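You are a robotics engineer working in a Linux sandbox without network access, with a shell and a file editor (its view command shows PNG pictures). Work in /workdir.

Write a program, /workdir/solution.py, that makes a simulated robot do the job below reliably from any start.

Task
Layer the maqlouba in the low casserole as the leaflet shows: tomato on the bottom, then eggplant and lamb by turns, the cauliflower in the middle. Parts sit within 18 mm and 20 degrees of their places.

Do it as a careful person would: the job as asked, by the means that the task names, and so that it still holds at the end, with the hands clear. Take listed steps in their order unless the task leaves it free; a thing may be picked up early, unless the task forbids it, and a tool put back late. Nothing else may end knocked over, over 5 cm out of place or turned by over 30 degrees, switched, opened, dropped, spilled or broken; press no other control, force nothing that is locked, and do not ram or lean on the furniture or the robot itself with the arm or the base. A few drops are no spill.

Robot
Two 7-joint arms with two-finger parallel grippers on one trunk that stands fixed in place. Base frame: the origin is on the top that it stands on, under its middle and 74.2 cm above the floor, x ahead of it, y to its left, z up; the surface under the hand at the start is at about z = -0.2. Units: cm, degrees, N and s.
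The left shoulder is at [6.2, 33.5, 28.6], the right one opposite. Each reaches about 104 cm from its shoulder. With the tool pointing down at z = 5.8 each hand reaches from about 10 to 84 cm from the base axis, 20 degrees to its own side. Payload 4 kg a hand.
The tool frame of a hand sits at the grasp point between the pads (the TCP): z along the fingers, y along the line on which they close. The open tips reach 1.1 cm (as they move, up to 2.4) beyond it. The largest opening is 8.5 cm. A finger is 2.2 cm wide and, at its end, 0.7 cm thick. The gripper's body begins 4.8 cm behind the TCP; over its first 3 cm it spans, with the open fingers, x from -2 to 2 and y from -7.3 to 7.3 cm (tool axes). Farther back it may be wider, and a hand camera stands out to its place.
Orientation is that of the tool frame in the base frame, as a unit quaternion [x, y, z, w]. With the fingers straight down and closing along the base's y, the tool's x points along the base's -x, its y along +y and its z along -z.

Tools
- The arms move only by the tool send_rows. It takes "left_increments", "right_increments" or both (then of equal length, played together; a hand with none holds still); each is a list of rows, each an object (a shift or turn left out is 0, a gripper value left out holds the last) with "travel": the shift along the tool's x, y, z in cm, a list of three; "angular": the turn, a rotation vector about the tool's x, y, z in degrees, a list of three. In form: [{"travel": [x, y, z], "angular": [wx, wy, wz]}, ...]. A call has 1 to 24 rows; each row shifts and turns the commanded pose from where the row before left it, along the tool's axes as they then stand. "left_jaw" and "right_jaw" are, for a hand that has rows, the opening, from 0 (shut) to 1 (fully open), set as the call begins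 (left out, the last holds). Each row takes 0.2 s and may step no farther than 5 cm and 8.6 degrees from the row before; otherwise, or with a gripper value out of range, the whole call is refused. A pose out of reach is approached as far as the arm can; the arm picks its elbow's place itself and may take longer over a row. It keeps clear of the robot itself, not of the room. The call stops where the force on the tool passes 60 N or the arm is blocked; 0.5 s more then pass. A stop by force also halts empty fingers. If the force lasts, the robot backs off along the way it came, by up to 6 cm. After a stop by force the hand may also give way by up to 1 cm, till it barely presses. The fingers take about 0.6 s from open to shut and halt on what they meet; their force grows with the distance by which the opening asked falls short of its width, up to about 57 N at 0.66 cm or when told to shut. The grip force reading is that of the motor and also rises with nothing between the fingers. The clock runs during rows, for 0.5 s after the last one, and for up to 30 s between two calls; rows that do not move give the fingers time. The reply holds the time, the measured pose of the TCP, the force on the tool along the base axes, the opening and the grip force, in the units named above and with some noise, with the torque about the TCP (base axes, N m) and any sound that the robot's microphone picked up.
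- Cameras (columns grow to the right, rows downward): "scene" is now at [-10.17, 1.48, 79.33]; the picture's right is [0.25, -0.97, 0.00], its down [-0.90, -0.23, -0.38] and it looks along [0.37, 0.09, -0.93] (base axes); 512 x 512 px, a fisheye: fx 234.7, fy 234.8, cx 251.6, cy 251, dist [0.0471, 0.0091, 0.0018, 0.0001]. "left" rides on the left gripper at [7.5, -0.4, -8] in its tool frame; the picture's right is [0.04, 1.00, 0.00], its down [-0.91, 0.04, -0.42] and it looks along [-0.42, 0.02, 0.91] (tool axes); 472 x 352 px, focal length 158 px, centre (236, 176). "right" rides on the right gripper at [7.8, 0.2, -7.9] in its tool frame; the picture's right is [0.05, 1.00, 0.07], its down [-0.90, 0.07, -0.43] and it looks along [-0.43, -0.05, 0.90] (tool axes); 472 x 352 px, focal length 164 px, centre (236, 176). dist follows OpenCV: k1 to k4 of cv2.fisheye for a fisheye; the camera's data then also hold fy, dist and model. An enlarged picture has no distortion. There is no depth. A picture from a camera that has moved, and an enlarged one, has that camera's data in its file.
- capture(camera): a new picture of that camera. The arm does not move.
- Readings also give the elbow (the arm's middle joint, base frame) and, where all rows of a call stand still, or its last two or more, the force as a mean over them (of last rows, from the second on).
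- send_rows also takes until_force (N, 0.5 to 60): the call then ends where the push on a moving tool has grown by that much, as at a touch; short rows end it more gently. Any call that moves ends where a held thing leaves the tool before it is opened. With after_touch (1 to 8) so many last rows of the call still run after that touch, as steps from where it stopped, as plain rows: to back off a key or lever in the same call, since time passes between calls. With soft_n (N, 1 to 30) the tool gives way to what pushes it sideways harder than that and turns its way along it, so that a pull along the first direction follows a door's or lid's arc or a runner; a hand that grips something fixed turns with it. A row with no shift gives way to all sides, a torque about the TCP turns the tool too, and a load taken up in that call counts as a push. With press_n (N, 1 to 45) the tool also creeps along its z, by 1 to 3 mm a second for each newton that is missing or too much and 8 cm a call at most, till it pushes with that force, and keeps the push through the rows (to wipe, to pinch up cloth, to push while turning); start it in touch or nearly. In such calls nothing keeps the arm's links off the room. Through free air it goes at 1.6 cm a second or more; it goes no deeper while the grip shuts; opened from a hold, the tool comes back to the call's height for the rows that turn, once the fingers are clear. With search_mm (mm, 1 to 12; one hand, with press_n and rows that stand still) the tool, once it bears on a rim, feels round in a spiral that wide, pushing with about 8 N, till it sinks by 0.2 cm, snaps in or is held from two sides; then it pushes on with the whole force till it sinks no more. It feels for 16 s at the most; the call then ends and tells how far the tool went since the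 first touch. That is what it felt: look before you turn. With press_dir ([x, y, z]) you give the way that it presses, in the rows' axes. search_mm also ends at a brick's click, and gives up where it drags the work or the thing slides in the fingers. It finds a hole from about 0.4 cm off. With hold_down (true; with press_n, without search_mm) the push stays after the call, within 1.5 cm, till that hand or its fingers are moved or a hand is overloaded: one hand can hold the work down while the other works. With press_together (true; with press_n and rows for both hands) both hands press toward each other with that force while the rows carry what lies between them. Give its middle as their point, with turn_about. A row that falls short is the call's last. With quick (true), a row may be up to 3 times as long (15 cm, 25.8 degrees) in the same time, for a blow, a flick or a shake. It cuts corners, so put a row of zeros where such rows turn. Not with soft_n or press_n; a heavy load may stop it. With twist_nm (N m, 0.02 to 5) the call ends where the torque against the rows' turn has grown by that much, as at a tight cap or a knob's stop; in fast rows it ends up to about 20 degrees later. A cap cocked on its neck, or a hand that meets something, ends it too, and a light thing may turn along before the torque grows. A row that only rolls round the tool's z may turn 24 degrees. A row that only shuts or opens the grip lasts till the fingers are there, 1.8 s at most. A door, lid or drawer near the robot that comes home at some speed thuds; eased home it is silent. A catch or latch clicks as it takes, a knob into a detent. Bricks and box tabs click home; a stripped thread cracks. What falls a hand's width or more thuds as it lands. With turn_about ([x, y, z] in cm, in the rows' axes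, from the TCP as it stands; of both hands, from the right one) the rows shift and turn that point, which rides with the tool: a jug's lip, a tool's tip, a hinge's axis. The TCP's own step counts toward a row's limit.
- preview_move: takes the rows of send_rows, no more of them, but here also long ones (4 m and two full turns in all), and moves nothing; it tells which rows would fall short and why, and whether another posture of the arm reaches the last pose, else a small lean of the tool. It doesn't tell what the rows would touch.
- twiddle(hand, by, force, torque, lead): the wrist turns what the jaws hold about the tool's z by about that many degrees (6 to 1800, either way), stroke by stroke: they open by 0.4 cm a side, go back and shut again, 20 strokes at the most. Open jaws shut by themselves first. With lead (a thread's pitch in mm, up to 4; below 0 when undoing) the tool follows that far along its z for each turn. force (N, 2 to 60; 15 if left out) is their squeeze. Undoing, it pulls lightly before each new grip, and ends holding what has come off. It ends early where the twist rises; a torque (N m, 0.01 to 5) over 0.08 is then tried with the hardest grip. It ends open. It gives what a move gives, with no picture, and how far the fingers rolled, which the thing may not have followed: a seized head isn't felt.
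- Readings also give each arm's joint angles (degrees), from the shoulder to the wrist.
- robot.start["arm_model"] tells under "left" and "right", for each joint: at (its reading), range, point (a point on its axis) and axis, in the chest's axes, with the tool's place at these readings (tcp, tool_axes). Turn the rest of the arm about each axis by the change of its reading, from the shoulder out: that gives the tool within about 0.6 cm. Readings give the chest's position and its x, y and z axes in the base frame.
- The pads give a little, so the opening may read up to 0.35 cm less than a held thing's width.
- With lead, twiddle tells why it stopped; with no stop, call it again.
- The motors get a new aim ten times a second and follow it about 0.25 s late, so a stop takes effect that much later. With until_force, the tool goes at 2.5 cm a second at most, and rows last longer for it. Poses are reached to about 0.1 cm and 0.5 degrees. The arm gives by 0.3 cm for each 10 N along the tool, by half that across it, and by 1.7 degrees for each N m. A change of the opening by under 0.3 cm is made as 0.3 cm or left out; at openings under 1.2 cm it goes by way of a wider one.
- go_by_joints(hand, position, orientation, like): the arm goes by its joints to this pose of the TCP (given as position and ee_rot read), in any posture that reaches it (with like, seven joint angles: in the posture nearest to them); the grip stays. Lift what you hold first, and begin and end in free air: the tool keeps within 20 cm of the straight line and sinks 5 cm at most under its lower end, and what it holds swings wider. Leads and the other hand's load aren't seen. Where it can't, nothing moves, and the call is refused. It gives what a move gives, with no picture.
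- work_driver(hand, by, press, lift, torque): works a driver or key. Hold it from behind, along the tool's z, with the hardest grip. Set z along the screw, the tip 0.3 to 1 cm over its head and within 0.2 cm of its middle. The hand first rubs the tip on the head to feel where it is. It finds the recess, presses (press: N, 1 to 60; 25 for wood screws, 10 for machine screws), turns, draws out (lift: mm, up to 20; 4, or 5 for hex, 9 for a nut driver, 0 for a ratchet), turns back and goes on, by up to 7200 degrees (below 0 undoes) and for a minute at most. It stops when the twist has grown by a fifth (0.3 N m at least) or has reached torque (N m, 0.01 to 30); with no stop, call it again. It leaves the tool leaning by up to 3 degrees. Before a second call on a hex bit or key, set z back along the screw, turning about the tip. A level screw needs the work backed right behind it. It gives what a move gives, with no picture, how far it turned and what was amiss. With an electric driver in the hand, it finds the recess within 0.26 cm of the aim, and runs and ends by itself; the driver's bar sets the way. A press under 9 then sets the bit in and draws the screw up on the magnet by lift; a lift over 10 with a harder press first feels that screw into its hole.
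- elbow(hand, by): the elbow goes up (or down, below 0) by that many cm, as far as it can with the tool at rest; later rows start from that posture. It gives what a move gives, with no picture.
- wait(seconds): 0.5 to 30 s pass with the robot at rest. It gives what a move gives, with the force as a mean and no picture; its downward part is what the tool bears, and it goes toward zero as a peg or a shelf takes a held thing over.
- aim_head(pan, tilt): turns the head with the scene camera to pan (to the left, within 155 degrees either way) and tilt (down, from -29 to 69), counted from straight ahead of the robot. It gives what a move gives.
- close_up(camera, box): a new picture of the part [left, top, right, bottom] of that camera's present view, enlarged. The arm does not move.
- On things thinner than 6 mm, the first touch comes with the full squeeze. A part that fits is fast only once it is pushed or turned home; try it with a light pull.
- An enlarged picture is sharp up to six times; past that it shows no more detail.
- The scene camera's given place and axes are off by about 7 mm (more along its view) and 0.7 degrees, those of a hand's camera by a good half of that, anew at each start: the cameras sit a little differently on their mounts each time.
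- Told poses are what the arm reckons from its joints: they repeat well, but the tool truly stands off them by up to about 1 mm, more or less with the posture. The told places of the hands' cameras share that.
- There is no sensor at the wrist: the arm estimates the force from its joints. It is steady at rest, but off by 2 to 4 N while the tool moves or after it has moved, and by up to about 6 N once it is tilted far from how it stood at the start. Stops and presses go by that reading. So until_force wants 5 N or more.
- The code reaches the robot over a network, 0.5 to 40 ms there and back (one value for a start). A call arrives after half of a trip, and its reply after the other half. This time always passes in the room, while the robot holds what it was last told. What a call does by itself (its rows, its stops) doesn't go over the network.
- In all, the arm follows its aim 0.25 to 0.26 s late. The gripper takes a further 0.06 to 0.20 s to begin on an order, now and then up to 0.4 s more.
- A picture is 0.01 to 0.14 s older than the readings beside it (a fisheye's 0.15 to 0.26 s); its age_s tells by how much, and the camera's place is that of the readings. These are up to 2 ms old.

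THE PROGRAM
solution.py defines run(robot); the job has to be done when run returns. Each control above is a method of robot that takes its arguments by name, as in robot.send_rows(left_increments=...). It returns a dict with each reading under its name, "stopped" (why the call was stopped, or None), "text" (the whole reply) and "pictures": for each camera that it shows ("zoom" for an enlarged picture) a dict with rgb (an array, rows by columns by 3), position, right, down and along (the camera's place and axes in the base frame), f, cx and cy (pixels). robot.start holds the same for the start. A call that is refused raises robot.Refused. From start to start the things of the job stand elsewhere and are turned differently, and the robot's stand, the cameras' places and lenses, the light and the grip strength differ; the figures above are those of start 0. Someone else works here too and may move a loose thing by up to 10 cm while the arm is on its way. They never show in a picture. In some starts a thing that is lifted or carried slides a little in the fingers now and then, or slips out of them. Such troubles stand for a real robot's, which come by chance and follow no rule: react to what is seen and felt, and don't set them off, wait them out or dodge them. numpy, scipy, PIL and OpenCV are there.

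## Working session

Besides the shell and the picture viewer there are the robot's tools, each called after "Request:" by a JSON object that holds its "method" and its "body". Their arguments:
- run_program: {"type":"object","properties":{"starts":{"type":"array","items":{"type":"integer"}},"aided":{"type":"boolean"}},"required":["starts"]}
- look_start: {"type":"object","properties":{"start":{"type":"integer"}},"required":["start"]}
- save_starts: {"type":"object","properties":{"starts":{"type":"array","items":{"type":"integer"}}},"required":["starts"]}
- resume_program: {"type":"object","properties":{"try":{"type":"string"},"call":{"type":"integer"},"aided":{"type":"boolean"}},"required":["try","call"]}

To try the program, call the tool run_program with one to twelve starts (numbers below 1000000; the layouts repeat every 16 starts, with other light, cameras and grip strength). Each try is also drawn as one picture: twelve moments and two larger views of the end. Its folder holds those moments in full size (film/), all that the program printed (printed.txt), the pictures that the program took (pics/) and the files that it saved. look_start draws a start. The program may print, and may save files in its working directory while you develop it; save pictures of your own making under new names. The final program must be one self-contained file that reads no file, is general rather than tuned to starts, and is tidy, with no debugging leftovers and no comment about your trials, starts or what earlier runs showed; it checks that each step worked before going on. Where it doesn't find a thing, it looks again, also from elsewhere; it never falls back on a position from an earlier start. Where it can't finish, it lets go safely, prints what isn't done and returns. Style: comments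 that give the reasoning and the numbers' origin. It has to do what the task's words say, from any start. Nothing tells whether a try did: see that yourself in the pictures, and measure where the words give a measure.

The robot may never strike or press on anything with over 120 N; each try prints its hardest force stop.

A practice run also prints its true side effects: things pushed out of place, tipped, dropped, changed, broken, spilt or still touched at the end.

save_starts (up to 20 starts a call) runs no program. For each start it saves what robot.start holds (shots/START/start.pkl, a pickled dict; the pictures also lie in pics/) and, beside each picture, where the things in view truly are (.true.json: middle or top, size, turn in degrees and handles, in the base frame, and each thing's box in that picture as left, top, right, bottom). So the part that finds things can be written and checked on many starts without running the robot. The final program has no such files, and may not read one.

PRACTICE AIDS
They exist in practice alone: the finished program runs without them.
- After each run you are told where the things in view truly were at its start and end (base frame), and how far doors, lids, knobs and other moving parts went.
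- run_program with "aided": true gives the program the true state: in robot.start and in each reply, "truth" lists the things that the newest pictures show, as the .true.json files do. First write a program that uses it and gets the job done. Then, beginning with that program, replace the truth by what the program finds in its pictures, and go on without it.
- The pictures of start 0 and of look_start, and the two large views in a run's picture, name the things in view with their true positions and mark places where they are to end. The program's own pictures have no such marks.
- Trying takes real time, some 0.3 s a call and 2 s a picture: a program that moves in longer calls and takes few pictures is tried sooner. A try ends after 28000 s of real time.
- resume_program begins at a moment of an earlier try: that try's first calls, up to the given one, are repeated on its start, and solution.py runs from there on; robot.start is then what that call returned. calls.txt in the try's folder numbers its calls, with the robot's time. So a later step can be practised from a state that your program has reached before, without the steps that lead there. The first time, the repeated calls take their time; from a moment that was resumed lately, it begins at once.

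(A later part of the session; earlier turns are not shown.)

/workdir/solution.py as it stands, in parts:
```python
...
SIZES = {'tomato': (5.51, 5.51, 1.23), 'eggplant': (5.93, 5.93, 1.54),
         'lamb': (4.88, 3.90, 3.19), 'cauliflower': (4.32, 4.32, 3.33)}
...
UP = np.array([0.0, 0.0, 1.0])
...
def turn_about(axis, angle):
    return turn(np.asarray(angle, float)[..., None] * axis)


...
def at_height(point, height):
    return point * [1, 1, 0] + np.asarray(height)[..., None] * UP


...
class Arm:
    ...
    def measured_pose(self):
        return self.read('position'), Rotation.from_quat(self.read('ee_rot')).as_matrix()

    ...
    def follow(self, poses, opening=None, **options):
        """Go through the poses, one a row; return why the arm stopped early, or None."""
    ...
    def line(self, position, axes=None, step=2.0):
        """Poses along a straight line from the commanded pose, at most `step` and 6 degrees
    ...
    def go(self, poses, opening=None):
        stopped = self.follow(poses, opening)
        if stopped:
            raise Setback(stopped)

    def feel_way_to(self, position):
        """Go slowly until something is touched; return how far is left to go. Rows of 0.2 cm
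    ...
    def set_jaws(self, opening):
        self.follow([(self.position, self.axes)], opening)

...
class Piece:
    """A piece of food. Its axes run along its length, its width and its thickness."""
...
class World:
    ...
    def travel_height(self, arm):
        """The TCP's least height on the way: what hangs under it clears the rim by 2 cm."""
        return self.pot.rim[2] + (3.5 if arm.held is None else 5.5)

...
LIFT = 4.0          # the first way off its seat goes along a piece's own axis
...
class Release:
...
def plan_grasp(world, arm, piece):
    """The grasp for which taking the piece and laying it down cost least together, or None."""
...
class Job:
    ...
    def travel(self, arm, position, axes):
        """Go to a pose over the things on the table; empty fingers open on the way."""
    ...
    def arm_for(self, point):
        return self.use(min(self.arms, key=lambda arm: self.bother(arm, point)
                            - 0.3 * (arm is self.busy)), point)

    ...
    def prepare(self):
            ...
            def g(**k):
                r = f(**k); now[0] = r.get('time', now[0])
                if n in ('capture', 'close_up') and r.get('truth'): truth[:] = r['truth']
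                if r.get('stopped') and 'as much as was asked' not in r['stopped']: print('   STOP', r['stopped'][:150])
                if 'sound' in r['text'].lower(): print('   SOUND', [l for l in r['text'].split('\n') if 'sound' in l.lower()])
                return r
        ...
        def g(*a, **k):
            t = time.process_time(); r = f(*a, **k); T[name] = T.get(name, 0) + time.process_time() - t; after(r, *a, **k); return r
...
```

```bash
cd /workdir && cat src/d_see.py src/e_pieces.py
```

```text
# --------------------------------------------------------------------------------------------
# Seeing: things are found by laying their outlines on the edges in pictures
# --------------------------------------------------------------------------------------------
RIM_SEEN = 0.25     # the rim's support is about 0.6 in full view; other things reach 0.15


def tones(rgb):
    """Log brightness and the log ratios red/green and green/blue. Shade and exposure shift only
    the first; the added 12 keeps the grain of dark parts small."""
    red, green, blue = np.moveaxis(np.log(rgb.astype(np.float32) + 12), -1, 0)
    return np.stack([(red + green + blue) / 3, red - green, green - blue], axis=-1)


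def edge_field(rgb, blur, faint=0.12):
    """Edges as complex numbers whose angle is twice that of the edge's normal. Their size is 1/2
    for a step in tone of `faint` and at most 1, so a whole faint outline beats part of a strong
    one, and grain averages out. Colour counts double, since shadows hardly change it."""
    image = cv2.GaussianBlur(tones(rgb) * np.float32([1, 2, 2]), (0, 0), blur)
    down, right = np.gradient(image, axis=(0, 1))
    steps = ((right + 1j * down) * 2.5 * np.hypot(blur, 1)) ** 2
    peak = ndimage.maximum_filter(np.abs(steps).sum(axis=-1), 2 * int(blur + 1) + 1)
    return (steps.sum(axis=-1) / (peak + faint ** 2)).astype(np.complex64)


def fine_pattern(edges):
    """A view's details of 0.1 to 0.5 cm, such as seeds, at one contrast in glare and shade."""
    def blur(image, length):
        return cv2.GaussianBlur(image, (0, 0), length * edges.pixels_per_cm)

    brightness = tones(edges.view.rgb)[..., 0]
    details = blur(brightness, 0.06) - blur(brightness, 0.2)
    return details / np.sqrt(blur(details ** 2, 0.4) + 1e-5)


class Edges:
    """The edges in a view, smoothed by `blur` (in cm at the distance of `point`)."""

    def __init__(self, view, point, blur):
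        self.view = view
        self.pixels_per_cm = view.focal / norm(point - view.position)
        self.field = edge_field(view.rgb, max(blur * self.pixels_per_cm, 0.7))
        self.field[[0, -1]] = self.field[:, [0, -1]] = 0

    def project(self, line):
        """The middles and normals of the stretches of a line, in the picture."""
        pixels = self.view.project(line)
        return ((pixels[..., 1:, :] + pixels[..., :-1, :]) / 2,
                unit(np.diff(pixels, axis=-2))[..., ::-1] * [1, -1])

    def strength(self, pixels, normals, order=0):
        found = ndimage.map_coordinates(self.field, [pixels[..., 1], pixels[..., 0]], order=order)
        return (found * (normals[..., 0] - 1j * normals[..., 1]) ** 2).real

    def support(self, lines):
        """From about 0 to 1: how well each of many lines lies on edges."""
        return self.strength(*self.project(lines)).mean(axis=-1)

    def snap(self, line, reach):
        """For each stretch of a line: the best edge within `reach`, its normal and strength."""
        pixels, normals = self.project(line)
        shares = np.linspace(-1, 1, 41)
        across = pixels[:, None] + shares[:, None] * normals[:, None] * reach * self.pixels_per_cm
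        strength = self.strength(across, normals[:, None], order=1)
        # Nearer edges are preferred; the mean over the peak places the edge between pixels.
        best = np.argmax(strength * (1 - 0.4 * shares ** 2), axis=1)
        peak = np.maximum(strength[np.arange(len(best)), best], 0)
        close = np.abs(shares - shares[best, None]) * reach * self.pixels_per_cm < 2
        weights = close * (np.maximum(strength - 0.6 * peak[:, None], 0) + 1e-9)
        found = np.einsum('ij,ijk->ik', weights, across) / weights.sum(axis=1)[:, None]
        return found, normals, peak


def softened(misfit):
    """Squared, this grows only with the logarithm beyond 1, so that stray edges count little."""
    return np.sign(misfit) * np.sqrt(np.log1p(misfit ** 2))


def find_rim(view, pot, span, scale_span):
    """The casserole within `span` of a guess, at the guess's height, and how well it matches.
    First the rim is sought as one blurred ring, then by its outer and inner edge."""
    for blur, step, widths in ((0.3, 0.5, (0.5,)), (0.05, 0.1, (0, 1))):
        edges = Edges(view, pot.rim, blur)
        x, y, growth = grid(around(span, step), around(span, step),
                            around(scale_span, step / RIM_RADIUS))
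        rims, scales = pot.rim + np.column_stack([x, y, 0 * x]), pot.scale + growth
        support = np.mean([edges.support(circle(rims, scales * (RIM_RADIUS - share * RIM_WIDTH)))
                           for share in widths], axis=0)
        pot = replace(pot, rim=rims[np.argmax(support)], scale=scales[np.argmax(support)])
        span, scale_span = 0.8, min(scale_span, 0.05)
    return pot, support.max()


def stands_still(view, pot):
    """Whether the part of the rim that a view from close by shows is where it was."""
    edges = Edges(view, pot.rim, 0.05)
    x, y = grid(around(1.5, 0.15), around(1.5, 0.15))
    rims = pot.rim + np.column_stack([x, y, 0 * x])
    support = np.mean([edges.support(circle(rims, pot.scale * radius, 90))
                       for radius in (RIM_RADIUS, RIM_RADIUS - RIM_WIDTH)], axis=0)
    return support.max() > RIM_SEEN / 2 and norm(rims[np.argmax(support)] - pot.rim) < 0.5


def find_far_handle(views, pot, roughly):
    """The bearing of the handle that lies within 90 degrees of `roughly`."""
    # Each handle is a U of 0.8 cm wire, 1 cm under the rim; these are its outer and inner edge.
    shapes = [polyline(np.array([(12.8, half, -1), (far - 1, half, -1), (far, half - 1, -1),
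                                 (far, 0, -1), (far, 1 - half, -1), (far - 1, -half, -1),
                                 (12.8, -half, -1)]), 4) * [side, side, 1]
              for far, half in ((HANDLE_REACH, HANDLE_HALF_WIDTH),
                                (HANDLE_REACH - 0.8, HANDLE_HALF_WIDTH - 0.8)) for side in (1, -1)]
    bearings = roughly + around(90, 0.25)
    lines = pot.rim + pot.scale * np.einsum('bij,skj->bski', turn_about(UP, bearings), shapes)
    support = sum(Edges(view, pot.rim, 0.08).support(lines).mean(axis=1) for view in views)
    return bearings[np.argmax(ndimage.gaussian_filter1d(support, 2))]


def find_leaflet(view, pot):
    """The leaflet, which stands somewhere behind the casserole, and how well it matches."""
    corners = np.array([(-0.5, 0), (-0.5, 1), (0.5, 1), (0.5, 0), (-0.5, 0)])
    sheet = Leaflet(np.zeros(3), 0.0).on_sheet(
        *polyline(corners * [LEAFLET_WIDTH, LEAFLET_LENGTH], 10).T)
    backward, back, left = grid(around(70, 2), np.arange(12, 28, 0.6), around(12, 0.6))
    axes = turn_about(UP, backward)
    feet = [*pot.rim[:2], pot.table] + back[:, None] * axes[..., 0] + left[:, None] * axes[..., 1]
    support = Edges(view, pot.rim, 0.4).support(feet[:, None] + sheet @ np.swapaxes(axes, 1, 2))
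    return Leaflet(feet[np.argmax(support)], backward[np.argmax(support)]), support.max()


def fit_rim(views, pot, height_doubt, camera_doubt):
    """Fit the rim, and with it the error of the camera's mounting, to views from one hand.

    The doubts say by how much the rim's height and the mounting (cm and degrees) may be off.
    """
    marks = []
    for view in views:
        seen, support = find_rim(view, pot, 12, 0.08)
        if support < RIM_SEEN:
            raise Setback("the casserole's rim isn't seen")
        edges = Edges(view, seen.rim, 0.04)
        for radius in (RIM_RADIUS, RIM_RADIUS - RIM_WIDTH):
            pixels, _, strength = edges.snap(circle(seen.rim, seen.scale * radius, 90), 0.25)
            marks.append((view, radius, pixels, strength))

    def misfit(values):
        error, rim, scale = values[:6], values[6:9], values[9]
        parts = [error / camera_doubt, [(rim[2] - pot.rim[2]) / height_doubt]]
        for view, radius, pixels, strength in marks:
            hits = view.corrected(error).on_level(pixels, rim[2])
            parts.append(softened((norm(hits - rim) - scale * radius) / 0.05) * strength)
        return np.concatenate(parts)

    fit = least_squares(misfit, [*np.zeros(6), *seen.rim, pot.scale])
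    # Edges lie about 0.03 cm from a good fit, which is a misfit of 0.4.
    if np.median(np.abs(fit.fun[7:]).reshape(len(views), -1), axis=1).max() > 0.95:
        raise Setback("the views of the casserole don't agree")
    error, pot = fit.x[:6], replace(pot, rim=fit.x[6:9], scale=fit.x[9])
    pot.far_handle = find_far_handle([view.corrected(error) for view in views], pot, pot.far_handle)
    return pot, error


# The tones of each kind, as a mean and a spread over many lights and cameras. Glare turns a
# tomato pink, so it has a second entry.
LOOKS = {'tomato': (((4.55, 0.85, 0.30), (0.28, 0.16, 0.38)),
                    ((5.15, 0.35, -0.12), (0.22, 0.10, 0.10))),
         'eggplant': (((4.75, 0.18, 0.58), (0.22, 0.10, 0.14)),),
         'lamb': (((4.50, 0.24, 0.12), (0.24, 0.11, 0.10)),),
         'cauliflower': (((5.20, -0.02, 0.09), (0.20, 0.08, 0.09)),)}
UNLIKE = 4.5        # a tone this many spreads from a kind's mean isn't of that kind
SURE_SPOT = 0.31    # food is 0.33 to 0.75 enclosed by edges; board corners reach 0.28
SAME_FACE = 0.55    # two views of a face agree by 0.6 to 0.98, unrelated patches by up to 0.45
# The least support for a fitted outline: some 60 % of what each kind usually has.
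FITS = {'tomato': 0.42, 'eggplant': 0.42, 'lamb': 0.30, 'cauliflower': 0.27}


def unlikeness(kind, tone):
    return min(norm((tone - mean) / spread) for mean, spread in LOOKS[kind])


def tone_at(point, views):
    """The tone round a point, from the view that glare has bleached least."""
    patch = circle(point, np.linspace(0.5, 1.7, 5))
    found = [np.median(tones(view.sample(view.rgb, patch)), axis=(0, 1)) for view in views]
    return max(found, key=lambda tone: tone[1] + tone[2])


def spot(view, centre, span, scale):
    """Pieces, with rough places, that seem to lie on the level of `centre` within `span` of it.

    The picture is redrawn as seen from above. A piece is what has an edge on every side, 1.8 to
    3.4 cm from its middle; the square root makes a missing side count heavily.
    """
    cell = 0.15
    x, y = np.meshgrid(around(span, cell / 2), around(span, cell / 2))
    points = centre + np.stack([x, y, 0 * x], axis=-1)
    rgb, points = cv2.pyrDown(view.sample(view.rgb, points)), points[::2, ::2]
    edges = edge_field(rgb, 1.0) * view.shows(points)
    sides = []
    for dx, dy, _ in heading(np.arange(0.0, 360, 15)):
        facing = 2 * (edges * complex(dx, -dy) ** 2).real - np.abs(edges)
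        facing = cv2.GaussianBlur(np.maximum(facing, 0), (0, 0), 0.8)
        out = [np.roll(facing, (-round(cells * dy), -round(cells * dx)), (0, 1))
               for cells in np.arange(1.8, 3.4, cell) / cell]
        sides.append([np.max(out[first:first + 5], axis=0) for first in (0, 2, 4, 6)])
    enclosed = np.max(np.mean(np.sqrt(np.array(sides) + 0.01), axis=0) ** 2, axis=0)
    enclosed = cv2.GaussianBlur(enclosed, (0, 0), 1.0)
    peaks = (enclosed == ndimage.maximum_filter(enclosed, int(5 / cell))) & (enclosed > 0.2)
    pieces = []
    for point, score in zip(points[peaks], enclosed[peaks]):
        tone = tone_at(point, [view])
        kind = min(LOOKS, key=lambda each: unlikeness(each, tone))
        # A very clear outline counts even where glare has taken its colour.
        if view.shows(circle(point, 2.5)).all() and (unlikeness(kind, tone) < UNLIKE
                                                     or score > 0.45):
            pieces.append(Piece(kind, scale, point, score=float(score), tone=tone))
    return pieces


def distinct(pieces):
    """Of pieces that would overlap, the best seen one."""
    kept = []
    for piece in sorted(pieces, key=lambda each: (not each.measured, -each.score)):
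        if all(level_distance(piece.centre, other.centre) > 3.2 for other in kept):
            kept.append(piece)
    return kept


@lru_cache
def surface(kind):
    """Points whose hull is a piece at scale 1."""
    if kind != 'lamb':
        return SIZES[kind] * np.vstack([circle(height * UP, radius, 48) for height, radius
                                        in SLICE_PROFILES.get(kind, FLORET_PROFILE)])
    direction, rise = grid(np.arange(0.0, 360, 30), np.radians(np.arange(-75, 90, 30)))
    ball = heading(direction) * np.cos(rise)[:, None] + UP * np.sin(rise)[:, None]
    return np.vstack([centre + LAMB_BALL_RADIUS * ball for centre in LAMB_BALLS])


def outlines(piece, view):
    """The lines, from a piece's middle, along which it shows edges: its silhouette and a slice's
    nearer rim."""
    points = piece.scale * surface(piece.kind) @ piece.axes.T
    pixels = view.project(piece.centre + points).astype(np.float32)
    hull = cv2.convexHull(pixels, returnPoints=False).ravel()
    hull = np.append(hull, hull[0])
    along = np.cumsum([0, *norm(np.diff(pixels[hull], axis=0))])
    lines = [np.column_stack([np.interp(np.linspace(0, along[-1], 37), along, column)
                              for column in points[hull].T])]
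    if piece.kind in SLICE_PROFILES:
        height, radius = SLICE_PROFILES[piece.kind][-1]
        side = np.sign(piece.axes[:, 2] @ (view.position - piece.centre))
        lines.append(circle(side * height * UP, radius) * piece.size @ piece.axes.T)
    return np.array(lines)


def same_pattern(pair, middle, axes, half, slack, radius=np.inf):
    """How well two views agree on the pattern of a square patch, flat or on a ball, that may lie
    up to `slack` off in one of them; also the patch's middle by that match, and its axes."""
    cell = 0.04
    margin = round(slack / cell)
    x, y = np.meshgrid(around(half + slack, cell), around(half + slack, cell))
    patch = middle + np.stack([x, y, -(x ** 2 + y ** 2) / (2 * radius)], axis=-1) @ axes.T
    first, second = (view.sample(pattern, patch) for view, pattern in pair)
    _, agreement, _, where = cv2.minMaxLoc(cv2.matchTemplate(
        second, first[margin:-margin, margin:-margin], cv2.TM_CCORR_NORMED))
    seen = middle, middle + axes[:, :2] @ (np.array(where) - margin) * cell
    cameras = np.array([view.position for view, _ in pair])
    return agreement, crossing(cameras, seen - cameras), axes


class Gauge:
    """Measures pieces near a point by fitting their outlines to one or more close views."""

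    def __init__(self, views, point):
        self.views = views
        self.blurred = [Edges(view, point, 0.15) for view in views]
        self.sharp = [Edges(view, point, 0.05) for view in views]

    @staticmethod
    def support(piece, all_edges, shifts):
        centres = (piece.centre + shifts)[..., None, None, :]
        return np.mean([edges.support(centres + outlines(piece, edges.view)).mean(axis=-1)
                        for edges in all_edges], axis=0)

    def slide(self, piece, spans):
        """The piece at the best of some places within `spans` along the three axes."""
        shifts = np.column_stack(grid(*map(around, spans, (0.3, 0.3, 0.6))))
        support = self.support(piece, self.blurred, shifts)
        return replace(piece, centre=piece.centre + shifts[np.argmax(support)], score=support.max())

    def refine(self, piece, shift_doubt=(2, 2, 2), turn_doubt=(15, 15, 15)):
        """Pull a piece's outlines onto the nearest edges. The doubts say how readily it shifts
        along and turns about each axis. The floret is too lumpy for sharp edges, and too round
        to show a turn."""
        lumpy = piece.kind == 'cauliflower'
        all_edges = self.blurred if lumpy else self.sharp
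        doubt = np.array([*shift_doubt, *((0.1, 0.1, 0.1) if lumpy else turn_doubt)])
        moved = np.zeros(6)

        def misfit(change):
            axes = turn(change[3:])
            parts = [(moved + change) / doubt]
            for edges, line, found, normals, strength in marks:
                pixels = edges.project(piece.centre + change[:3] + line @ axes.T)[0]
                gaps = dot(pixels - found, normals) / edges.pixels_per_cm
                parts.append(softened(2 * gaps / reach) * strength)
            return np.concatenate(parts)

        for reach in (0.5, 0.35, 0.25, 0.15):
            marks = [(edges, line, *edges.snap(piece.centre + line, reach))
                     for edges in all_edges for line in outlines(piece, edges.view)]
            step = least_squares(misfit, np.zeros(6), x_scale=doubt, max_nfev=4).x
            moved += step
            piece = replace(piece, centre=piece.centre + step[:3], axes=turn(step[3:]) @ piece.axes)
        return replace(piece, score=self.support(piece, all_edges, 0.0), measured=True,
                       tone=tone_at(piece.centre, self.views))

    def pairs(self):
        return combinations([(edges.view, fine_pattern(edges)) for edges in self.sharp], 2)

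    def face(self, piece):
        """A slice at the height and tilt at which two views show the same pattern on its face,
        with their agreement as its score. This gives the tilt to a degree, which the outline
        doesn't, since a slice's dark side merges with its shadow."""
        found = []
        for pair in self.pairs():
            top, axes = piece.centre + piece.size[2] / 2 * UP, np.eye(3)
            for span, step in ((30, 10), (8, 4), (2, 1)):
                agreement, top, axes = max((same_pattern(pair, top, tilt @ axes, 1.56, 1.04)
                                            for tilt in tilts(span, step)), key=itemgetter(0))
            found.append(replace(piece, centre=top - piece.size[2] / 2 * axes[:, 2], axes=axes,
                                 score=agreement))
        return max(found, key=lambda each: each.score)

    def cut_face(self, floret):
        """The floret turned over, if it shows its cut face. Its outline is much the same either
        way, but two views then agree on a flat patch and not on a round one above it."""
        # The ball's middle, and its distances from the cut and from the round side.
        ball, cut, radius = floret.centre - 0.4 * UP, 1.27, 2.07
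        for pair in self.pairs():
            sights = np.array([view.position - ball for view, _ in pair])
            flat, middle, axes = max(
                (same_pattern(pair, ball + cut * axes[:, 2], axes, 0.9, 0.3)
                 for axes in tilts(70, 7) if angle_between(sights, axes[:, 2]).max() < 70),
                key=itemgetter(0))
            curved, _, _ = same_pattern(pair, ball + radius * axes[:, 2], axes, 0.9, 0.3, radius)
            # The flat patch is better by 0.4 or more on a cut face, by up to 0.25 elsewhere.
            if flat > max(curved + 0.3, 0.65) and norm(middle - ball) < cut + 0.35:
                axes = axes @ FINGERS_DOWN
                return self.refine(replace(
                    floret, centre=middle + floret.size[2] / 2 * axes[:, 2], axes=axes))
        return floret

    def fit(self, guess, surprise=0.05):
        """The best pose near a guess."""
        def roughly(axes):
            return self.slide(replace(guess, axes=axes), (1.2, 1.2, 1.8))

        if guess.kind == 'cauliflower':
            return self.cut_face(self.refine(roughly(np.eye(3))))
        if guess.kind in SLICE_PROFILES:
            flat = roughly(np.eye(3))
            faced = self.face(flat)
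            if faced.score > SAME_FACE:
                return self.refine(faced, (2, 2, 0.01), (0.1, 0.1, 0.1))
            return self.refine(flat, turn_doubt=(0.1, 0.1, 0.1))
        # A chunk may lie on any face, or lean. These rarer ways have to fit better by the margin
        # `surprise`, since they would otherwise win by chance.
        spins = turn_about(UP, bearing(guess.axes[:, 0]) + np.arange(0, 360, 20))
        fits = []
        for tip in LAMB_RESTS:
            margin = surprise * any(tip)
            starts = map(roughly, spins @ turn(tip))
            for start in sorted(starts, key=lambda piece: -piece.score)[:3]:
                resting = self.refine(start, turn_doubt=(0.3, 0.3, 15))
                leaning = self.refine(resting)
                # Nothing here is thin enough to lean it by under 9 degrees.
                fits += [(resting, margin)] + [(leaning, margin + 0.04)] * int(leaning.tilt > 9)
        return max(fits, key=lambda fit: fit[0].score - fit[1])[0]

    def identify(self, guess):
        """The piece that lies near a guess, or None. Its tone proposes, its outline decides."""
        tone = tone_at(guess.centre, self.views)
        for kind in sorted(LOOKS, key=lambda each: unlikeness(each, tone)):
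            if unlikeness(kind, tone) < UNLIKE + 1:
                piece = self.fit(replace(guess, kind=kind))
                if convincing(piece):
                    return piece
        return None

    def ledge(self, piece, height):
        """The way from a piece to a straight edge beside it at the given height, or None."""
        direction, distance = grid(np.arange(0.0, 360, 4), np.arange(1.0, 5.6, 0.15))
        ways = distance[:, None] * heading(direction)
        lines = ((at_height(piece.centre, height) + ways)[:, None]
                 + around(5, 0.5)[:, None] * heading(direction + 90)[:, None])
        support = np.mean([edges.support(lines) for edges in self.blurred], axis=0)
        return ways[np.argmax(support)] if support.max() > 0.35 else None


def convincing(piece):
    return piece.score > FITS[piece.kind] and unlikeness(piece.kind, piece.tone) < UNLIKE


def find_in_hand(view, held, squash):
    """The pose of a held piece in one view, all in the tool frame. It can only have slid along the
    pads, and is taken to have done so only if that fits clearly better."""
    # The grip narrows the piece to the share `squash` and makes it bulge; the view is stretched
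    # to undo that.
    stretch = squash ** np.array([-0.4, 1, -0.4])
    gauge = Gauge([replace(view, position=held.centre + (view.position - held.centre) / stretch,
                           axes=stretch[:, None] * view.axes)], held.centre)
    # The floret's outline is too vague to tell its distance from the camera.
    depth = 0.05 if held.kind == 'cauliflower' else 0.6
    stayed, slid = (gauge.refine(start, (1, 0.1, depth / 4), (0.3, 3, 0.3))
                    for start in (held, gauge.slide(held, (1.5, 0, depth))))
    return slid if slid.score > stayed.score + 0.08 else stayed


def recognise(expected, views, pot):
    """Find the pieces that should be in the casserole; return those found and those missing."""
    middle = pot.floor + 2 * UP
    gauge = Gauge(views, middle)
    found, lost, missing = [], [], []
    for piece in expected:
        covered = any(other.measured and lies_on(other, piece) for other in expected)
        seen = gauge.refine(piece, (1, 1, 0.02), (0.1, 0.1, 5)) if piece.measured else piece
        if piece.measured and seen.score > (0.5 if covered else 0.8) * FITS[piece.kind]:
            found.append(seen)
        else:
            lost.append(piece)
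    spots = []
    for piece in sorted(lost, key=lambda each: each.measured):
        def believable(fit):
            # Just where a piece was laid, a clear outline counts even if glare took its colour.
            as_laid = norm(fit.centre - piece.centre) < 0.6 and fit.score > 1.2 * FITS[fit.kind]
            return ((as_laid or convincing(fit))
                    and fit.centre[2] - fit.size[2] / 2 > pot.floor[2] - 0.6
                    and all(norm(fit.centre - other.centre) > 1.0 for other in found))

        def fits(starts):
            return list(filter(believable, (
                gauge.fit(replace(piece, centre=start), surprise=0.05 if piece.fallen else 0.12)
                for start in starts)))

        good = fits([piece.centre])
        if not good:
            spots = spots or [each for view in views for each in spot(view, middle, 12, 1.0)]
            good = fits([each.centre for each in distinct(spots)
                         if unlikeness(piece.kind, each.tone) < UNLIKE])
        if good:
            found.append(max(good, key=lambda fit: fit.score))
        elif piece.measured and any(lies_on(other, piece) for other in found):
            found.append(piece)
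        else:
            missing.append(piece)
    return found, missing
```

```bash
cd /workdir && cat dev/trace.py dev/sum.py dev/load.py dev/x_grip2.py dev/ed.py
```

```text
# ---- development tracing (not part of the final program) ----
import sys, time, pickle, traceback
_run = run
def run(robot):
    real = sys.stdout
    sys.stdout = open('log.txt', 'w', buffering=1); np.set_printoptions(suppress=True, linewidth=220, precision=2)
    T = {}; REC = []; G = globals()
    def plain(o):
        if isinstance(o, (View, Piece, Pot, Leaflet)): return dict({k: plain(v) for k, v in o.__dict__.items()}, cls=type(o).__name__)
        if isinstance(o, (list, tuple)): return [plain(v) for v in o]
        if isinstance(o, Arm): return o.side
        return o
    truth = []; now = [0]
    for n in ('capture', 'close_up', 'send_rows', 'elbow', 'wait'):
        def mk(f, n=n):
            def g(**k):
                r = f(**k); now[0] = r.get('time', now[0])
                if n in ('capture', 'close_up') and r.get('truth'): truth[:] = r['truth']
                if r.get('stopped') and 'as much as was asked' not in r['stopped']: print('   STOP', r['stopped'][:150])
                if 'sound' in r['text'].lower(): print('   SOUND', [l for l in r['text'].split('\n') if 'sound' in l.lower()])
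                return r
            return g
        setattr(robot, n, mk(getattr(robot, n)))
    def err(p):
        if p is None: return 'None'
        s = f'{p.kind[:4]} {p.centre} t{p.tilt:.0f} s{p.score:.2f}' + (' ledge' if p.ledge is not None else '')
        c = [t for t in truth if t['name'].startswith(p.kind)]
        if c:
            t = min(c, key=lambda t: norm(p.centre - t['centre'])); s += f" err {p.centre - t['centre']} T{t['tilt']}"
        return s
    def hook(owner, name, after):
        f = owner[name] if isinstance(owner, dict) else getattr(owner, name)
        def g(*a, **k):
            t = time.process_time(); r = f(*a, **k); T[name] = T.get(name, 0) + time.process_time() - t; after(r, *a, **k); return r
        if isinstance(owner, dict): owner[name] = g
        else: setattr(owner, name, g)
    J = []
    hook(Job, '__init__', lambda r, j, *a: J.append(j))
    hook(Job, 'calibrate', lambda r, j, a: print('calibrate', a.side, j.world.pot, a.camera_error))
    hook(Job, 'take_stock', lambda r, j, *a: (REC.append(('stock', plain(a), plain(j.world.pot))), print('stock', j.world.leaflet, np.array(j.world.free), ' '.join(f'{p.kind[0]}({p.centre[0]:.0f},{p.centre[1]:.0f}){p.score*100:.0f}' for p in j.world.outside))))
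    last = []
    hook(Gauge, '__init__', lambda r, g, v, p: last.__setitem__(slice(None), list(v)))
    hook(Job, 'inspect', lambda r, j, a, g: (REC.append(('inspect', plain([last, g, r, j.world.pot]), list(truth))), print(f'{now[0]:.0f}s inspect', a.side, g.kind[:4], g.centre, len(last), '->', err(r))))
    def pg(r, w, a, p):
        print('  grasp', r and f'c{r.cost:.2f} w{r.width:.1f} o{r.opening:.1f} lean{angle_between(r.axes[:, 2], -UP):.0f} dir{bearing(r.axes[:, 1]):.0f} held{r.held.centre} j{np.round(a.posture(r.position, r.axes)[2:])}')
    hook(G, 'plan_grasp', pg)
    hook(G, 'plan_release', lambda r, w, a, h, wd, src=None: src is None and print('  release', f'c{r.cost:.2f}', r.position, r.axes is not None and f'lean{angle_between(r.axes[:, 2], -UP):.0f} j{np.round(a.posture(r.position, r.axes)[2:])}'))
    def ih(r, v, h, sq):
        a = [a for a in J[0].arms if a.held is not None][0]
        REC.append(('hand', plain([[v], h, r, a.position, a.axes, sq]), list(truth)))
        print('  hand', r and f'd{r.centre - h.centre} r{turn_vector(r.axes @ h.axes.T).round()}', err(r and r.moved(a.position, a.axes)), f"w{a.opening - a.held_width:.2f} F{float(a.read('finger_force')):.1f}")
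    hook(G, 'find_in_hand', ih)
    hook(Gauge, 'refine', lambda r, g, p, *a, **k: a and a[0] == (1, 1, 0.01) and (REC.append(('near', plain([g.views, p, r]), list(truth))), print('  near', r.centre - p.centre, f's{r.score:.2f}')))
    hook(Arm, 'feel_way_to', lambda r, a, p: r and print('  touched, left', round(r, 2), a.read('wrist_force')))
    hook(Arm, 'squeeze', lambda r, a, o: print(f"  jaws {o:.2f} -> {a.opening:.2f} F{float(a.read('finger_force')):.1f}", a.read('wrist_force')))
    hook(G, 'stands_still', lambda r, v, p: (REC.append(('still', plain([v, p, r]))), r or print('  POT?')))
    hook(Job, 'locate_pot', lambda r, j, a: print('  locate_pot', r, j.world.pot))
    def rc(r, e, v, m):
        REC.append(('review', plain([e, v, m, r, J[0].world.pot]), list(truth)))
        pl = [p for _, p in J[0].world.pot.places()]
        print('  review', len(v), ' '.join(f"{p.kind[0]}{min(norm(p.centre - q.centre) for q in pl if q.kind == p.kind):.1f}/{p.score*100:.0f}" + ('' if any(in_place(p, q) for q in pl) else '!') for p in r[0]), 'MISSING ' * len(r[1]), '|', err(r[0][-1]) if r[0] else '')
    hook(G, 'recognise', rc)
    t0 = time.time()
    try:
        _run(robot)
    except Exception:
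        traceback.print_exc(file=sys.stdout); real.write(traceback.format_exc()[-900:])
    print('cpu', {k: round(v) for k, v in T.items() if v > 1}, round(time.process_time()), 'real', round(time.time() - t0))
    pickle.dump(REC, open('rec.pkl', 'wb'))
    sys.stdout = real
import sys,glob,re,numpy as np
def vec(s): return np.array([float(x) for x in s.split()])
for d in sorted(glob.glob(f'/workdir/runs/{int(sys.argv[1]):03d}_start'+(sys.argv[2] if len(sys.argv)>2 else '*'))):
    L=open(d+'/log.txt').read().split('\n'); print('==',d.split('/')[-1]); t=''; out=[]; last=''; ez=[]
    for l in L:
        l=l.replace(' ledge',''); m=re.search(r'err \[(.*?)\] T(\d+)',l); bad=False
        if m:
            e=vec(m[1]); bad=np.linalg.norm(e)>.5 or abs(int(re.findall(r' t(\d+) s',l)[-1])-int(m[2]))>9
        if 'inspect' in l:
            t=l.split()[0]
            if m: ez.append(e[2])
            if bad or 'None' in l: out.append(l)
        elif l.startswith('  review'):
            last=l
            if '!' in l or 'MISS' in l or bad: out.append(t+' review '+l.split()[1]+' '+' '.join(w for w in l.split() if '!' in w or 'MISS' in w)+(l.split('|')[1] if bad else ''))
        elif l.startswith('  hand'):
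            if bad or np.linalg.norm(vec(re.search(r'd\[(.*?)\]',l)[1]))>.6 or float(l.split('F')[-1])<.8: out.append(t+l)
        elif l.startswith('  jaws'):
            if not .8<float(re.search(r'F([\d.]+)',l)[1])<8: out.append(t+l)
        elif l.startswith(('  grasp','  release')):
            if 'None' in l or float(re.search(r' c([\d.]+)',l)[1])>3.5: out.append(t+l)
        elif l.startswith(('  near','stock','calibrate','  locate_pot False')) or (l.startswith('  touched') and not t) or 'STOP' in l and 'held thing' in l: pass
        elif l.startswith('  touched') and float(l.split()[2])<.3: pass
        elif l.startswith('cpu'): out.append(l[l.index('}')+1:])
        elif l: out.append(t+' '+l.replace('Trying again: ','~').replace('; the commanded pose is now the measured one',''))
    for l in out[:int(sys.argv[3]) if len(sys.argv)>3 else 22]: print(re.sub(r' +',' ',l)[:170])
    print(len(out),'lines; ez',np.round([min(ez),max(ez)],2) if ez else '',last.split('|')[0])
import pickle,sys,os,numpy as np
np.set_printoptions(suppress=True,linewidth=200,precision=2)
G={'__name__':'sol'}
import types
sol=types.ModuleType('sol'); sys.modules['sol']=sol
src=''.join(open('/workdir/src/'+f).read() for f in sorted(os.listdir('/workdir/src')) if f.endswith('.py'))
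open('/tmp/sol_all.py','w').write(src)
exec(compile(src,'/tmp/sol_all.py','exec'),sol.__dict__)
globals().update({k:v for k,v in sol.__dict__.items() if not k.startswith('__')})
sys.path.insert(0,'/workdir')
from montage import montage
def unplain(o):
    if isinstance(o,dict) and o.get('isview'): return View(**{k:v for k,v in o.items() if k!='isview'})
    if isinstance(o,dict) and o.get('cls'):
        c=globals()[o['cls']]; return c(**{k:unplain(v) for k,v in o.items() if k in c.__dataclass_fields__})
    if isinstance(o,tuple): return tuple(unplain(v) for v in o)
    if isinstance(o,dict): return {k:unplain(v) for k,v in o.items()}
    if isinstance(o,list): return [unplain(v) for v in o]
    return o
def load(f): return unplain(pickle.load(open(f,'rb')))
def show(ims,cols,name,scale=1.0):
    out=[]
    for i in ims:
        i=np.asarray(i)
        if i.dtype!=np.uint8: i=np.clip(i,0,255).astype(np.uint8)
        if i.ndim==2: i=np.dstack([i]*3)
        out.append(np.ascontiguousarray(i[...,::-1]))
    montage(out,cols,f'/workdir/v/{name}.png',scale)
import glob
def surveys():
    return [(f.split('/')[-2].split('start')[1],load(f)) for f in sorted(glob.glob('/workdir/runs/*/survey.pkl')) if '010_' not in f]

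def overlay(view,pieces,colours=((0,255,0),(0,128,255),(255,0,255)),size=None):
    im=np.ascontiguousarray(view.rgb.copy())
    for p,c in zip(pieces,list(colours)+[colours[-1]]*30):
        if p is None: continue
        for l in outlines(p,view):
            for q in view.project(p.centre+l): cv2.circle(im,(int(q[0]*8),int(q[1]*8)),12,c,-1,cv2.LINE_AA,3)
    if size:
        k=size/max(im.shape[:2]); im=cv2.resize(im,None,fx=k,fy=k,interpolation=cv2.INTER_AREA)
    return im
def rec(n): return load(glob.glob(f'/workdir/runs/{n:03d}_*/rec.pkl')[0])

import pickle, sys, time, os
def plan_release(*a): return Release(0, None, None)
def run(robot):
    sys.stdout = open('log.txt', 'w', buffering=1); np.set_printoptions(suppress=True, precision=2)
    job = Job(robot); job.prepare(); w = job.world
    T = [t for t in robot.start['truth'] if t['name'].split()[0] in SIZES]
    px = [t for t in robot.start['truth'] if 'casser' in t['name']][0]['centre'][0]
    P = [Piece(t['name'].split()[0], w.pot.scale, np.array(t['centre']) + [0, 0, .08], turn_about(UP, t['yaw']), True) for t in T]
    w.outside = list(P); count = {}
    for p in P: count[p.kind] = p.n = count.get(p.kind, -1) + 1
    shown = False
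    for p in sorted(P, key=lambda p: p.centre[1]):
        try:
            arm = job.arm_for(p.centre); g = plan_grasp(w, arm, p)
            if g is None: continue
            near = g.position + LIFT * g.upward
            job.travel(arm, at_height(near, w.travel_height(arm)), g.axes); arm.go(arm.line(near), g.opening)
            if arm.feel_way_to(g.position) > .3: print('skip', p.kind, p.n); continue
            def j(d, waits=1, quiet=False):
                t0 = arm.readings['time']; s = arm.follow([(arm.position, arm.axes)], g.width - d)
                o = f"{d*100:.0f}:{'L' if s else ''}{'t%.1f ' % (arm.readings['time']-t0) if arm.readings['time']-t0>1.35 else ''}{(g.width-arm.opening)*100:.0f}/{arm.grip_force:.0f}"; a = arm.opening, arm.grip_force
                for _ in range(waits):
                    arm.readings = robot.wait(seconds=0.5)
                    if abs(arm.opening - a[0]) > .03 or abs(arm.grip_force - a[1]) > 1.5: o += f">{(g.width-arm.opening)*100:.0f}/{arm.grip_force:.0f}"; a = arm.opening, arm.grip_force
                if not quiet: print(o.split(':')[1], end=' ')
                return bool(s)
            print(f'\n{p.kind[:4]}{p.n} w{g.width:.2f}', end=' ')
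            treat(j, p.kind, p.n, px, g.width > 4.3 and p.kind == 'lamb', arm)
            if not shown: shown = True; open('text.txt', 'w').write(arm.readings['text'])
            arm.set_jaws(g.width + 1); arm.go(arm.line(near))
        except Setback as e: print('setback', e)
_grasps = grasps
def grasps(world, arm, piece, skew):
    return [g for g in _grasps(world, arm, piece, skew) if not skew and (piece.kind != 'lamb' or g.width < 4.2)]
def treat(j, kind, n, px, long, arm):
    B = px > 35.5
    d, up = {'tomato': ((.3, .5), (.3, .9), (.4, .6), (.4, .9), (.4, 1.4), (.55, .8), (.4, 2.2)),
             'lamb': ((.6, .9), (.1, .5), (.35, .6)) if B else ((.25, .5), (.45, .7), (.45, 1.3)),
             'eggplant': ((.29, .5), (.45, .8), (.15, .5)), 'cauliflower': ((.55, .9),) if B else ((.35, .7),)}[kind][n]
    print('d', d, 'up', up, end=' '); bad = 0
    for rep in range(16):
        j(d - up, 0, True); bad += j(d, 1)
        if bad > 1: break
def sub(f,a,b):
    f='/workdir/'+f if '/' in f else __import__('glob').glob(f'/workdir/src/{f}_*.py')[0]
    s=open(f).read(); assert s.count(a)==1,(f,s.count(a),a); open(f,'w').write(s.replace(a,b))
def between(f,a,b,new):
    f='/workdir/'+f if '/' in f else __import__('glob').glob(f'/workdir/src/{f}_*.py')[0]
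    s=open(f).read(); assert s.count(a)==1,(f,s.count(a),a); i=s.index(a); j=s.index(b,i) if b else len(s); open(f,'w').write(s[:i]+new+s[j:])
```

```bash
cd /workdir && cat runs/028_start14/log.txt | cut -c1-330; echo; cat runs/028_start6/log.txt | cut -c1-330; echo; cat runs/028_start14/text.txt | head -40; cat runs/028_start14/printed.txt | head
```

```text
setback no path is free

toma4 w5.65 d 0.4 up 1.4 45/4 45/4 48/5 38/4 41/4 45/4 48/5 38/3 45/4 45/3 48/4 38/3 45/4 45/4 48/5 38/3 
toma6 w5.65 d 0.4 up 2.2 32/4 41/4 48/5 38/3 Lt1.7 25/2>38/3 32/3 54/6 41/4 t1.4 41/4 41/3 48/5 38/3>32/4 41/3 t1.4 45/5 32/3 45/4 
eggp2 w6.08 d 0.15 up 0.5 9/3 9/2 3/2 9/3 9/2 3/2 9/3 9/2 3/2 9/3 9/2 3/1 9/4 9/2 3/2 9/4 
toma3 w5.65 d 0.4 up 0.9 32/3 45/4 45/5 41/4 45/5 45/4 45/4 45/4 41/4 48/5 32/3 48/5 32/3 Lt1.5 25/0>45/4 41/3 41/3 
toma5 w5.65 d 0.55 up 0.8 61/7 45/6 68/7 45/5 48/6 65/8 57/7 57/7 45/5 57/6 54/5 45/4 57/7 61/8 57/6 48/6 
toma1 w5.65 d 0.3 up 0.9 32/3 32/3 32/3 32/2 41/4 38/3 32/3 32/3 32/3 32/3 32/3 32/2 32/3 32/2 32/3 41/4 
eggp1 w6.08 d 0.45 up 0.8 32/28>25/0 61/46>36/4 72/44>32/3 36/4 45/9 45/9 68/51>36/4 45/9 45/8 68/51>36/4 45/9 72/42>36/4 t1.6 45/9 45/8 72/43>36/4 45/8 
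toma0 w5.65 d 0.3 up 0.5 29/2 38/3>32/4 38/3 25/2 38/4 25/2 41/3 25/2 38/3 25/3 38/2>38/4 38/4 32/2 29/2 25/2 32/2 
lamb1 w4.00 d 0.1 up 0.5 4/2 4/1 4/1 4/1 4/0 4/2 4/2 4/2 4/1 4/0 4/0 4/1 4/2 4/2 4/1 4/1 
lamb0 w4.00 d 0.6 up 0.9 t1.6 33/17 33/20 t1.7 33/18 33/15 t1.4 36/20 t1.6 36/18 t1.7 36/18 36/20 36/19 t1.6 36/17 36/22 t1.6 33/18 t1.4 33/16 36/20 36/21 t1.6 33/18 
lamb2 w4.00 d 0.35 up 0.6 11/18 Lt2.1 33/1 33/1 33/0 33/1 33/0 27/0 27/0 27/1 27/0 27/0 27/0 27/0 27/0 27/0 27/0 
eggp0 w6.08 d 0.29 up 0.5 16/5 16/6 19/6 Lt1.6 16/4 19/6 Lt1.7 16/6 
caul0 w4.43 d 0.55 up 0.9 31/13 40/28>79/43 54/1 54/0 51/0 51/0 54/0 51/0 51/0 51/0 51/0 51/0 51/0 51/0 51/0 51/0 


toma2 w5.40 d 0.4 up 0.6 33/2 51/2 41/1>36/1 36/1 36/1 51/2 41/1 36/1 33/1>36/2 Lt1.5 33/0>36/1 Lt1.5 33/0>28/1 
toma3 w5.40 d 0.4 up 0.9 36/1 36/1 Lt1.5 28/0>-61/0 Lt1.7 28/1>-61/1 
toma6 w5.40 d 0.4 up 2.2 36/1 33/1 43/1 43/3>49/2 36/1>33/2 101/18>28/1 36/1 36/0 Lt1.7 28/0>88/27 41/0 41/1 36/1 36/1 36/1 51/1 41/1 
toma4 w5.40 d 0.4 up 1.4 36/2 33/1 41/1>36/2 36/2 t1.5 36/2 36/1 51/4 49/2 36/1 72/34>41/2 36/1 36/1 56/26>28/1 36/1 36/1 77/32>33/1 
toma1 w5.40 d 0.3 up 0.9 25/1 43/2 36/2 25/0 33/2 33/2 41/1 28/1 25/1 41/2 28/2 25/1 36/2 25/1 43/2 41/1>36/2 
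toma5 w5.40 d 0.55 up 0.8 51/2 49/2 56/2>59/3 103/25>51/0 51/0 116/17>43/0 51/0 51/1 49/1 67/1 64/1 51/0 51/1 51/1 Lt1.6 49/0 51/0 
toma0 w5.40 d 0.3 up 0.5 28/2 28/1 25/1 36/1 25/1 Lt1.4 15/0>103/13 Lt1.4 28/0 
lamb2 w3.82 d 0.45 up 1.3 18/15 13/13 13/12 13/11 13/11 13/11 13/15>18/15 13/12 13/16 10/13>13/12 13/15 13/12 13/16 13/15 13/13 13/16 
eggp1 w5.81 d 0.45 up 0.8 25/8 25/8 30/10>25/10 25/8 30/10 25/8 25/7 30/9>30/11 25/8 25/7 25/8 25/8 30/9>25/9 25/8 30/12>25/9 25/9 setback no path is free

eggp0 w5.81 d 0.29 up 0.5 Lt1.5 25/0 22/1 22/0 22/1 25/2 25/1 25/0 22/1 22/1 22/1 25/2 25/1 25/1 22/0 22/0 22/1 skip cauliflower 0

lamb1 w3.82 d 0.45 up 0.7 18/15 13/13 13/11 13/11 13/11 13/12 13/12 13/12 13/12 13/12 13/11 13/11 13/11 13/12 13/12 13/12 

time: 168.6
left_position: [23.75, 39.43, 24.05]
left_ee_rot: [0.985, 0.174, 0.002, -0.002]
left_wrist_force: [1.3, -0.8, 0.1]
left_mean force: [1.27, -0.78, 0.01]
left_wrist_torque: [0.44, 0.21, -0.14]
left_gripper_width: 8.51
left_finger_force: 0.0
left_joint angles: [-12.9, -12.7, 5.8, 130.4, 1.5, 62.0, -2.3]
left_elbow: [-3.12, 31.5, 69.61]
right_position: [32.39, -32.01, 3.38]
right_ee_rot: [0.998, 0.008, -0.067, -0.002]
right_wrist_force: [0.1, -0.3, 1.2]
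right_mean force: [0.06, -0.43, 1.35]
right_wrist_torque: [0.11, 0.12, -0.08]
right_gripper_width: 5.27
right_finger_force: 3.2
right_joint angles: [9.9, 31.9, 11.4, 133.1, -15.3, 24.0, 15.5]
right_elbow: [28.09, -29.7, 64.29]
chest position: [-0.01, -0.0, 28.59]
chest axes: [[1.0, 0.0, 0.0], [0.0, 1.0, 0.0], [0.0, 0.0, 1.0]]
head pan, tilt: [-9.9, 60.0]
```

```bash
cd /workdir && cat > dev/x_base.py <<'EOF'

import pickle, sys, time, os
def plan_release(*a): return Release(0, None, None)
def run(robot):
    sys.stdout = open('log.txt', 'w', buffering=1); np.set_printoptions(suppress=True, precision=2)
    job = Job(robot); job.prepare(); w = job.world
    T = [t for t in robot.start['truth'] if t['name'].split()[0] in SIZES]
    P = [Piece(t['name'].split()[0], w.pot.scale, np.array(t['centre']) + [0, 0, .08], turn_about(UP, t['yaw']), True) for t in T]
    w.outside = list(P); count = {}
    for p in P: count[p.kind] = p.n = count.get(p.kind, -1) + 1
    for p in sorted(P, key=lambda p: p.centre[1]):
        if not wanted(p): continue
        try:
            arm = job.arm_for(p.centre); g = plan_grasp(w, arm, p)
            if g is None: continue
            near = g.position + LIFT * g.upward
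            job.travel(arm, at_height(near, w.travel_height(arm)), g.axes); arm.go(arm.line(near), g.opening)
            if arm.feel_way_to(g.position) > .3: print('skip', p.kind, p.n); continue
            print(f'\n{p.kind[:4]}{p.n} {arm.side} w{g.width:.2f}', end=' ')
            treat(robot, arm, p, g)
            arm.set_jaws(g.width + 1); arm.go(arm.line(near))
        except Setback as e: print('setback', e)
_grasps = grasps
def grasps(world, arm, piece, skew):
    return [g for g in _grasps(world, arm, piece, skew) if not skew and (piece.kind != 'lamb' or g.width < 4.2)]
EOF
cat > dev/x_grip3.py <<'EOF'
def wanted(p): return (p.kind, p.n) in (('tomato', 2), ('tomato', 3), ('tomato', 4), ('tomato', 1), ('eggplant', 1), ('lamb', 2), ('eggplant', 0))
def treat(robot, arm, p, g):
    if (p.kind, p.n) in (('tomato', 1), ('lamb', 2), ('eggplant', 0)):
        t0 = arm.readings['time']
        try:
            arm.readings = robot.twiddle(hand=arm.side, by=-12, force=3, lead=-0.5)
        except robot.Refused as e: print('refused', e); return
        print('twiddle', arm.readings['time'] - t0, g.width - arm.opening, arm.grip_force, [l for l in arm.readings['text'].split('\n') if not l.startswith(('left_', 'right_', 'chest', 'head'))])
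        arm.position, arm.axes = arm.measured_pose()
        return
    d = .4 if p.kind == 'tomato' else .33
    for rep in range(9):
        arm.set_jaws(g.width - d + .9); time.sleep(.3 + .011 * rep)
        t0 = robot.capture(camera=arm.side)['time']
        s = arm.follow([(arm.position + (.01 if rep % 2 else -.01) * UP, arm.axes)], g.width - d)
        print('\n  ', 'L' if s else '', end=''); last = None
        for k in range(12):
            cur = round((g.width - arm.opening) * 100), round(arm.grip_force)
            if last is None or abs(cur[0] - last[0]) > 1 or abs(cur[1] - last[1]) > 1 or k == 11: print(f"{arm.readings['time'] - t0:.2f}:{cur[0]}/{cur[1]}", end=' '); last = cur
            time.sleep(.04)
            arm.readings = robot.capture(camera=arm.side)
EOF
cat src/[a-g]_*.py dev/x_base.py dev/x_grip3.py > solution.py
```

```text
(no output)
```

Request:
{"method": "run_program", "body": {"starts": [6,14], "aided": true}}

```text
start 6: the program crashed; ended at 118 s after 61 calls; force stops 0; side effects: the hand isn't clear of tomato slice2; picture: runs/029_start6/film.png
truly, at the start (base frame, cm): low casserole middle [32.2, 2.9, 3.4], turned -72.0 degrees; tomato slice middle [30.7, -16.4, 1.1], turned 134.0 degrees; tomato slice middle [14.4, -24.9, -0.1], turned 114.0 degrees; tomato slice middle [31.3, -44.7, -0.1], turned 68.0 degrees; tomato slice middle [57.3, -31.9, -0.1], turned 84.0 degrees; tomato slice middle [36.2, -28.1, 1.1], turned 127.0 degrees; tomato slice middle [41.3, -20.0, 1.1], turned -123.0 degrees; tomato slice middle [44.7, -30.4, 1.1], turned -56.0 degrees; eggplant slice middle [21.5, 30.3, 1.3], turned 97.0 degrees; lamb chunk middle [14.4, 26.6, 0.8], turned 54.0 degrees; eggplant slice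 middle [26.0, 20.8, 1.3], turned -83.0 degrees; lamb chunk middle [39.1, 40.7, 0.8], turned -59.0 degrees; eggplant slice middle [33.6, 24.7, 1.3], turned 96.0 degrees; lamb chunk middle [43.6, 19.1, 2.1], turned -127.0 degrees; cauliflower floret middle [28.6, 39.6, 0.9], turned -87.0 degrees; white cutting board middle [36.7, -25.4, -0.1], turned -87.0 degrees
truly, at the end (base frame, cm): low casserole middle [32.2, 2.9, 3.4], turned -72.0 degrees; tomato slice middle [30.7, -16.4, 1.1], turned 134.0 degrees; tomato slice middle [14.4, -24.9, -0.1], turned 114.0 degrees; tomato slice middle [31.3, -44.7, -0.1], turned 68.0 degrees; tomato slice middle [57.3, -31.9, -0.1], turned 84.0 degrees; tomato slice middle [36.2, -28.1, 1.1], turned 127.0 degrees; tomato slice middle [41.3, -20.0, 1.1], turned -123.0 degrees; tomato slice middle [44.7, -30.4, 1.1], turned -56.0 degrees; eggplant slice middle [21.5, 30.3, 1.3], turned 97.0 degrees; lamb chunk middle [14.4, 26.6, 0.8], turned 54.0 degrees; eggplant slice middle [26.0, 20.8, 1.3], turned -83.0 degrees; lamb chunk middle [39.1, 40.7, 0.8], turned -59.0 degrees; eggplant slice middle [33.6, 24.7, 1.3], turned 96.0 degrees; lamb chunk middle [43.6, 19.1, 2.1], turned -127.0 degrees; cauliflower floret middle [28.6, 39.6, 0.9], turned -87.0 degrees; white cutting board middle [36.7, -25.4, -0.1], turned -87.0 degrees
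Traceback (most recent call last):
  File "solution.py", line 1812, in run
    treat(robot, arm, p, g)
    ~~~~~^^^^^^^^^^^^^^^^^^
  File "solution.py", line 1831, in treat
    t0 = robot.capture(camera=arm.side)['time']
         ~~~~~~~~~~~~~~~~~~~~~~~~~~~~~~^^^^^^^^
KeyError: 'time'

start 14: the program crashed; ended at 123 s after 62 calls; force stops 0; side effects: the hand isn't clear of tomato slice4; picture: runs/029_start14/film.png
truly, at the start (base frame, cm): low casserole middle [37.5, 8.4, 4.1], turned -93.0 degrees; tomato slice middle [39.6, 38.3, 1.6], turned 45.0 degrees; tomato slice middle [14.6, -12.8, 0.4], turned 79.0 degrees; tomato slice middle [16.4, -36.7, 0.4], turned -120.0 degrees; tomato slice middle [28.0, -14.6, 1.6], turned -81.0 degrees; tomato slice middle [32.2, -32.1, 1.6], turned 161.0 degrees; tomato slice middle [44.8, -14.0, 1.6], turned -72.0 degrees; tomato slice middle [48.8, -27.3, 1.6], turned 91.0 degrees; eggplant slice middle [49.7, 45.4, 0.6], turned 81.0 degrees; lamb chunk middle [19.7, 39.9, 1.4], turned -118.0 degrees; eggplant slice middle [18.4, 32.0, 0.6], turned -15.0 degrees; lamb chunk middle [56.3, 38.9, 1.4], turned -85.0 degrees; eggplant slice middle [39.3, -24.7, 1.7], turned 104.0 degrees; lamb chunk middle [37.3, 44.8, 1.4], turned 179.0 degrees; cauliflower floret middle [27.1, 46.3, 1.5], turned -3.0 degrees; leaflet middle [64.7, 7.4, 13.0], turned -93.0 degrees
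truly, at the end (base frame, cm): low casserole middle [37.5, 8.4, 4.1], turned -93.0 degrees; tomato slice middle [39.6, 38.3, 1.6], turned 45.0 degrees; tomato slice middle [14.6, -12.8, 0.4], turned 79.0 degrees; tomato slice middle [16.4, -36.7, 0.4], turned -120.0 degrees; tomato slice middle [28.0, -14.6, 1.6], turned -81.0 degrees; tomato slice middle [32.2, -32.1, 1.6], turned 161.0 degrees; tomato slice middle [44.8, -14.0, 1.6], turned -72.0 degrees; tomato slice middle [48.8, -27.3, 1.6], turned 91.0 degrees; eggplant slice middle [49.7, 45.4, 0.6], turned 81.0 degrees; lamb chunk middle [19.7, 39.9, 1.4], turned -118.0 degrees; eggplant slice middle [18.4, 32.0, 0.6], turned -15.0 degrees; lamb chunk middle [56.3, 38.9, 1.4], turned -85.0 degrees; eggplant slice middle [39.3, -24.7, 1.7], turned 104.0 degrees; lamb chunk middle [37.3, 44.8, 1.4], turned 179.0 degrees; cauliflower floret middle [27.1, 46.3, 1.5], turned -3.0 degrees; white cutting board middle [35.7, -21.1, 0.4], turned -97.0 degrees
Traceback (most recent call last):
  File "solution.py", line 1812, in run
    treat(robot, arm, p, g)
    ~~~~~^^^^^^^^^^^^^^^^^^
  File "solution.py", line 1831, in treat
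    t0 = robot.capture(camera=arm.side)['time']
         ~~~~~~~~~~~~~~~~~~~~~~~~~~~~~~^^^^^^^^
KeyError: 'time'
```

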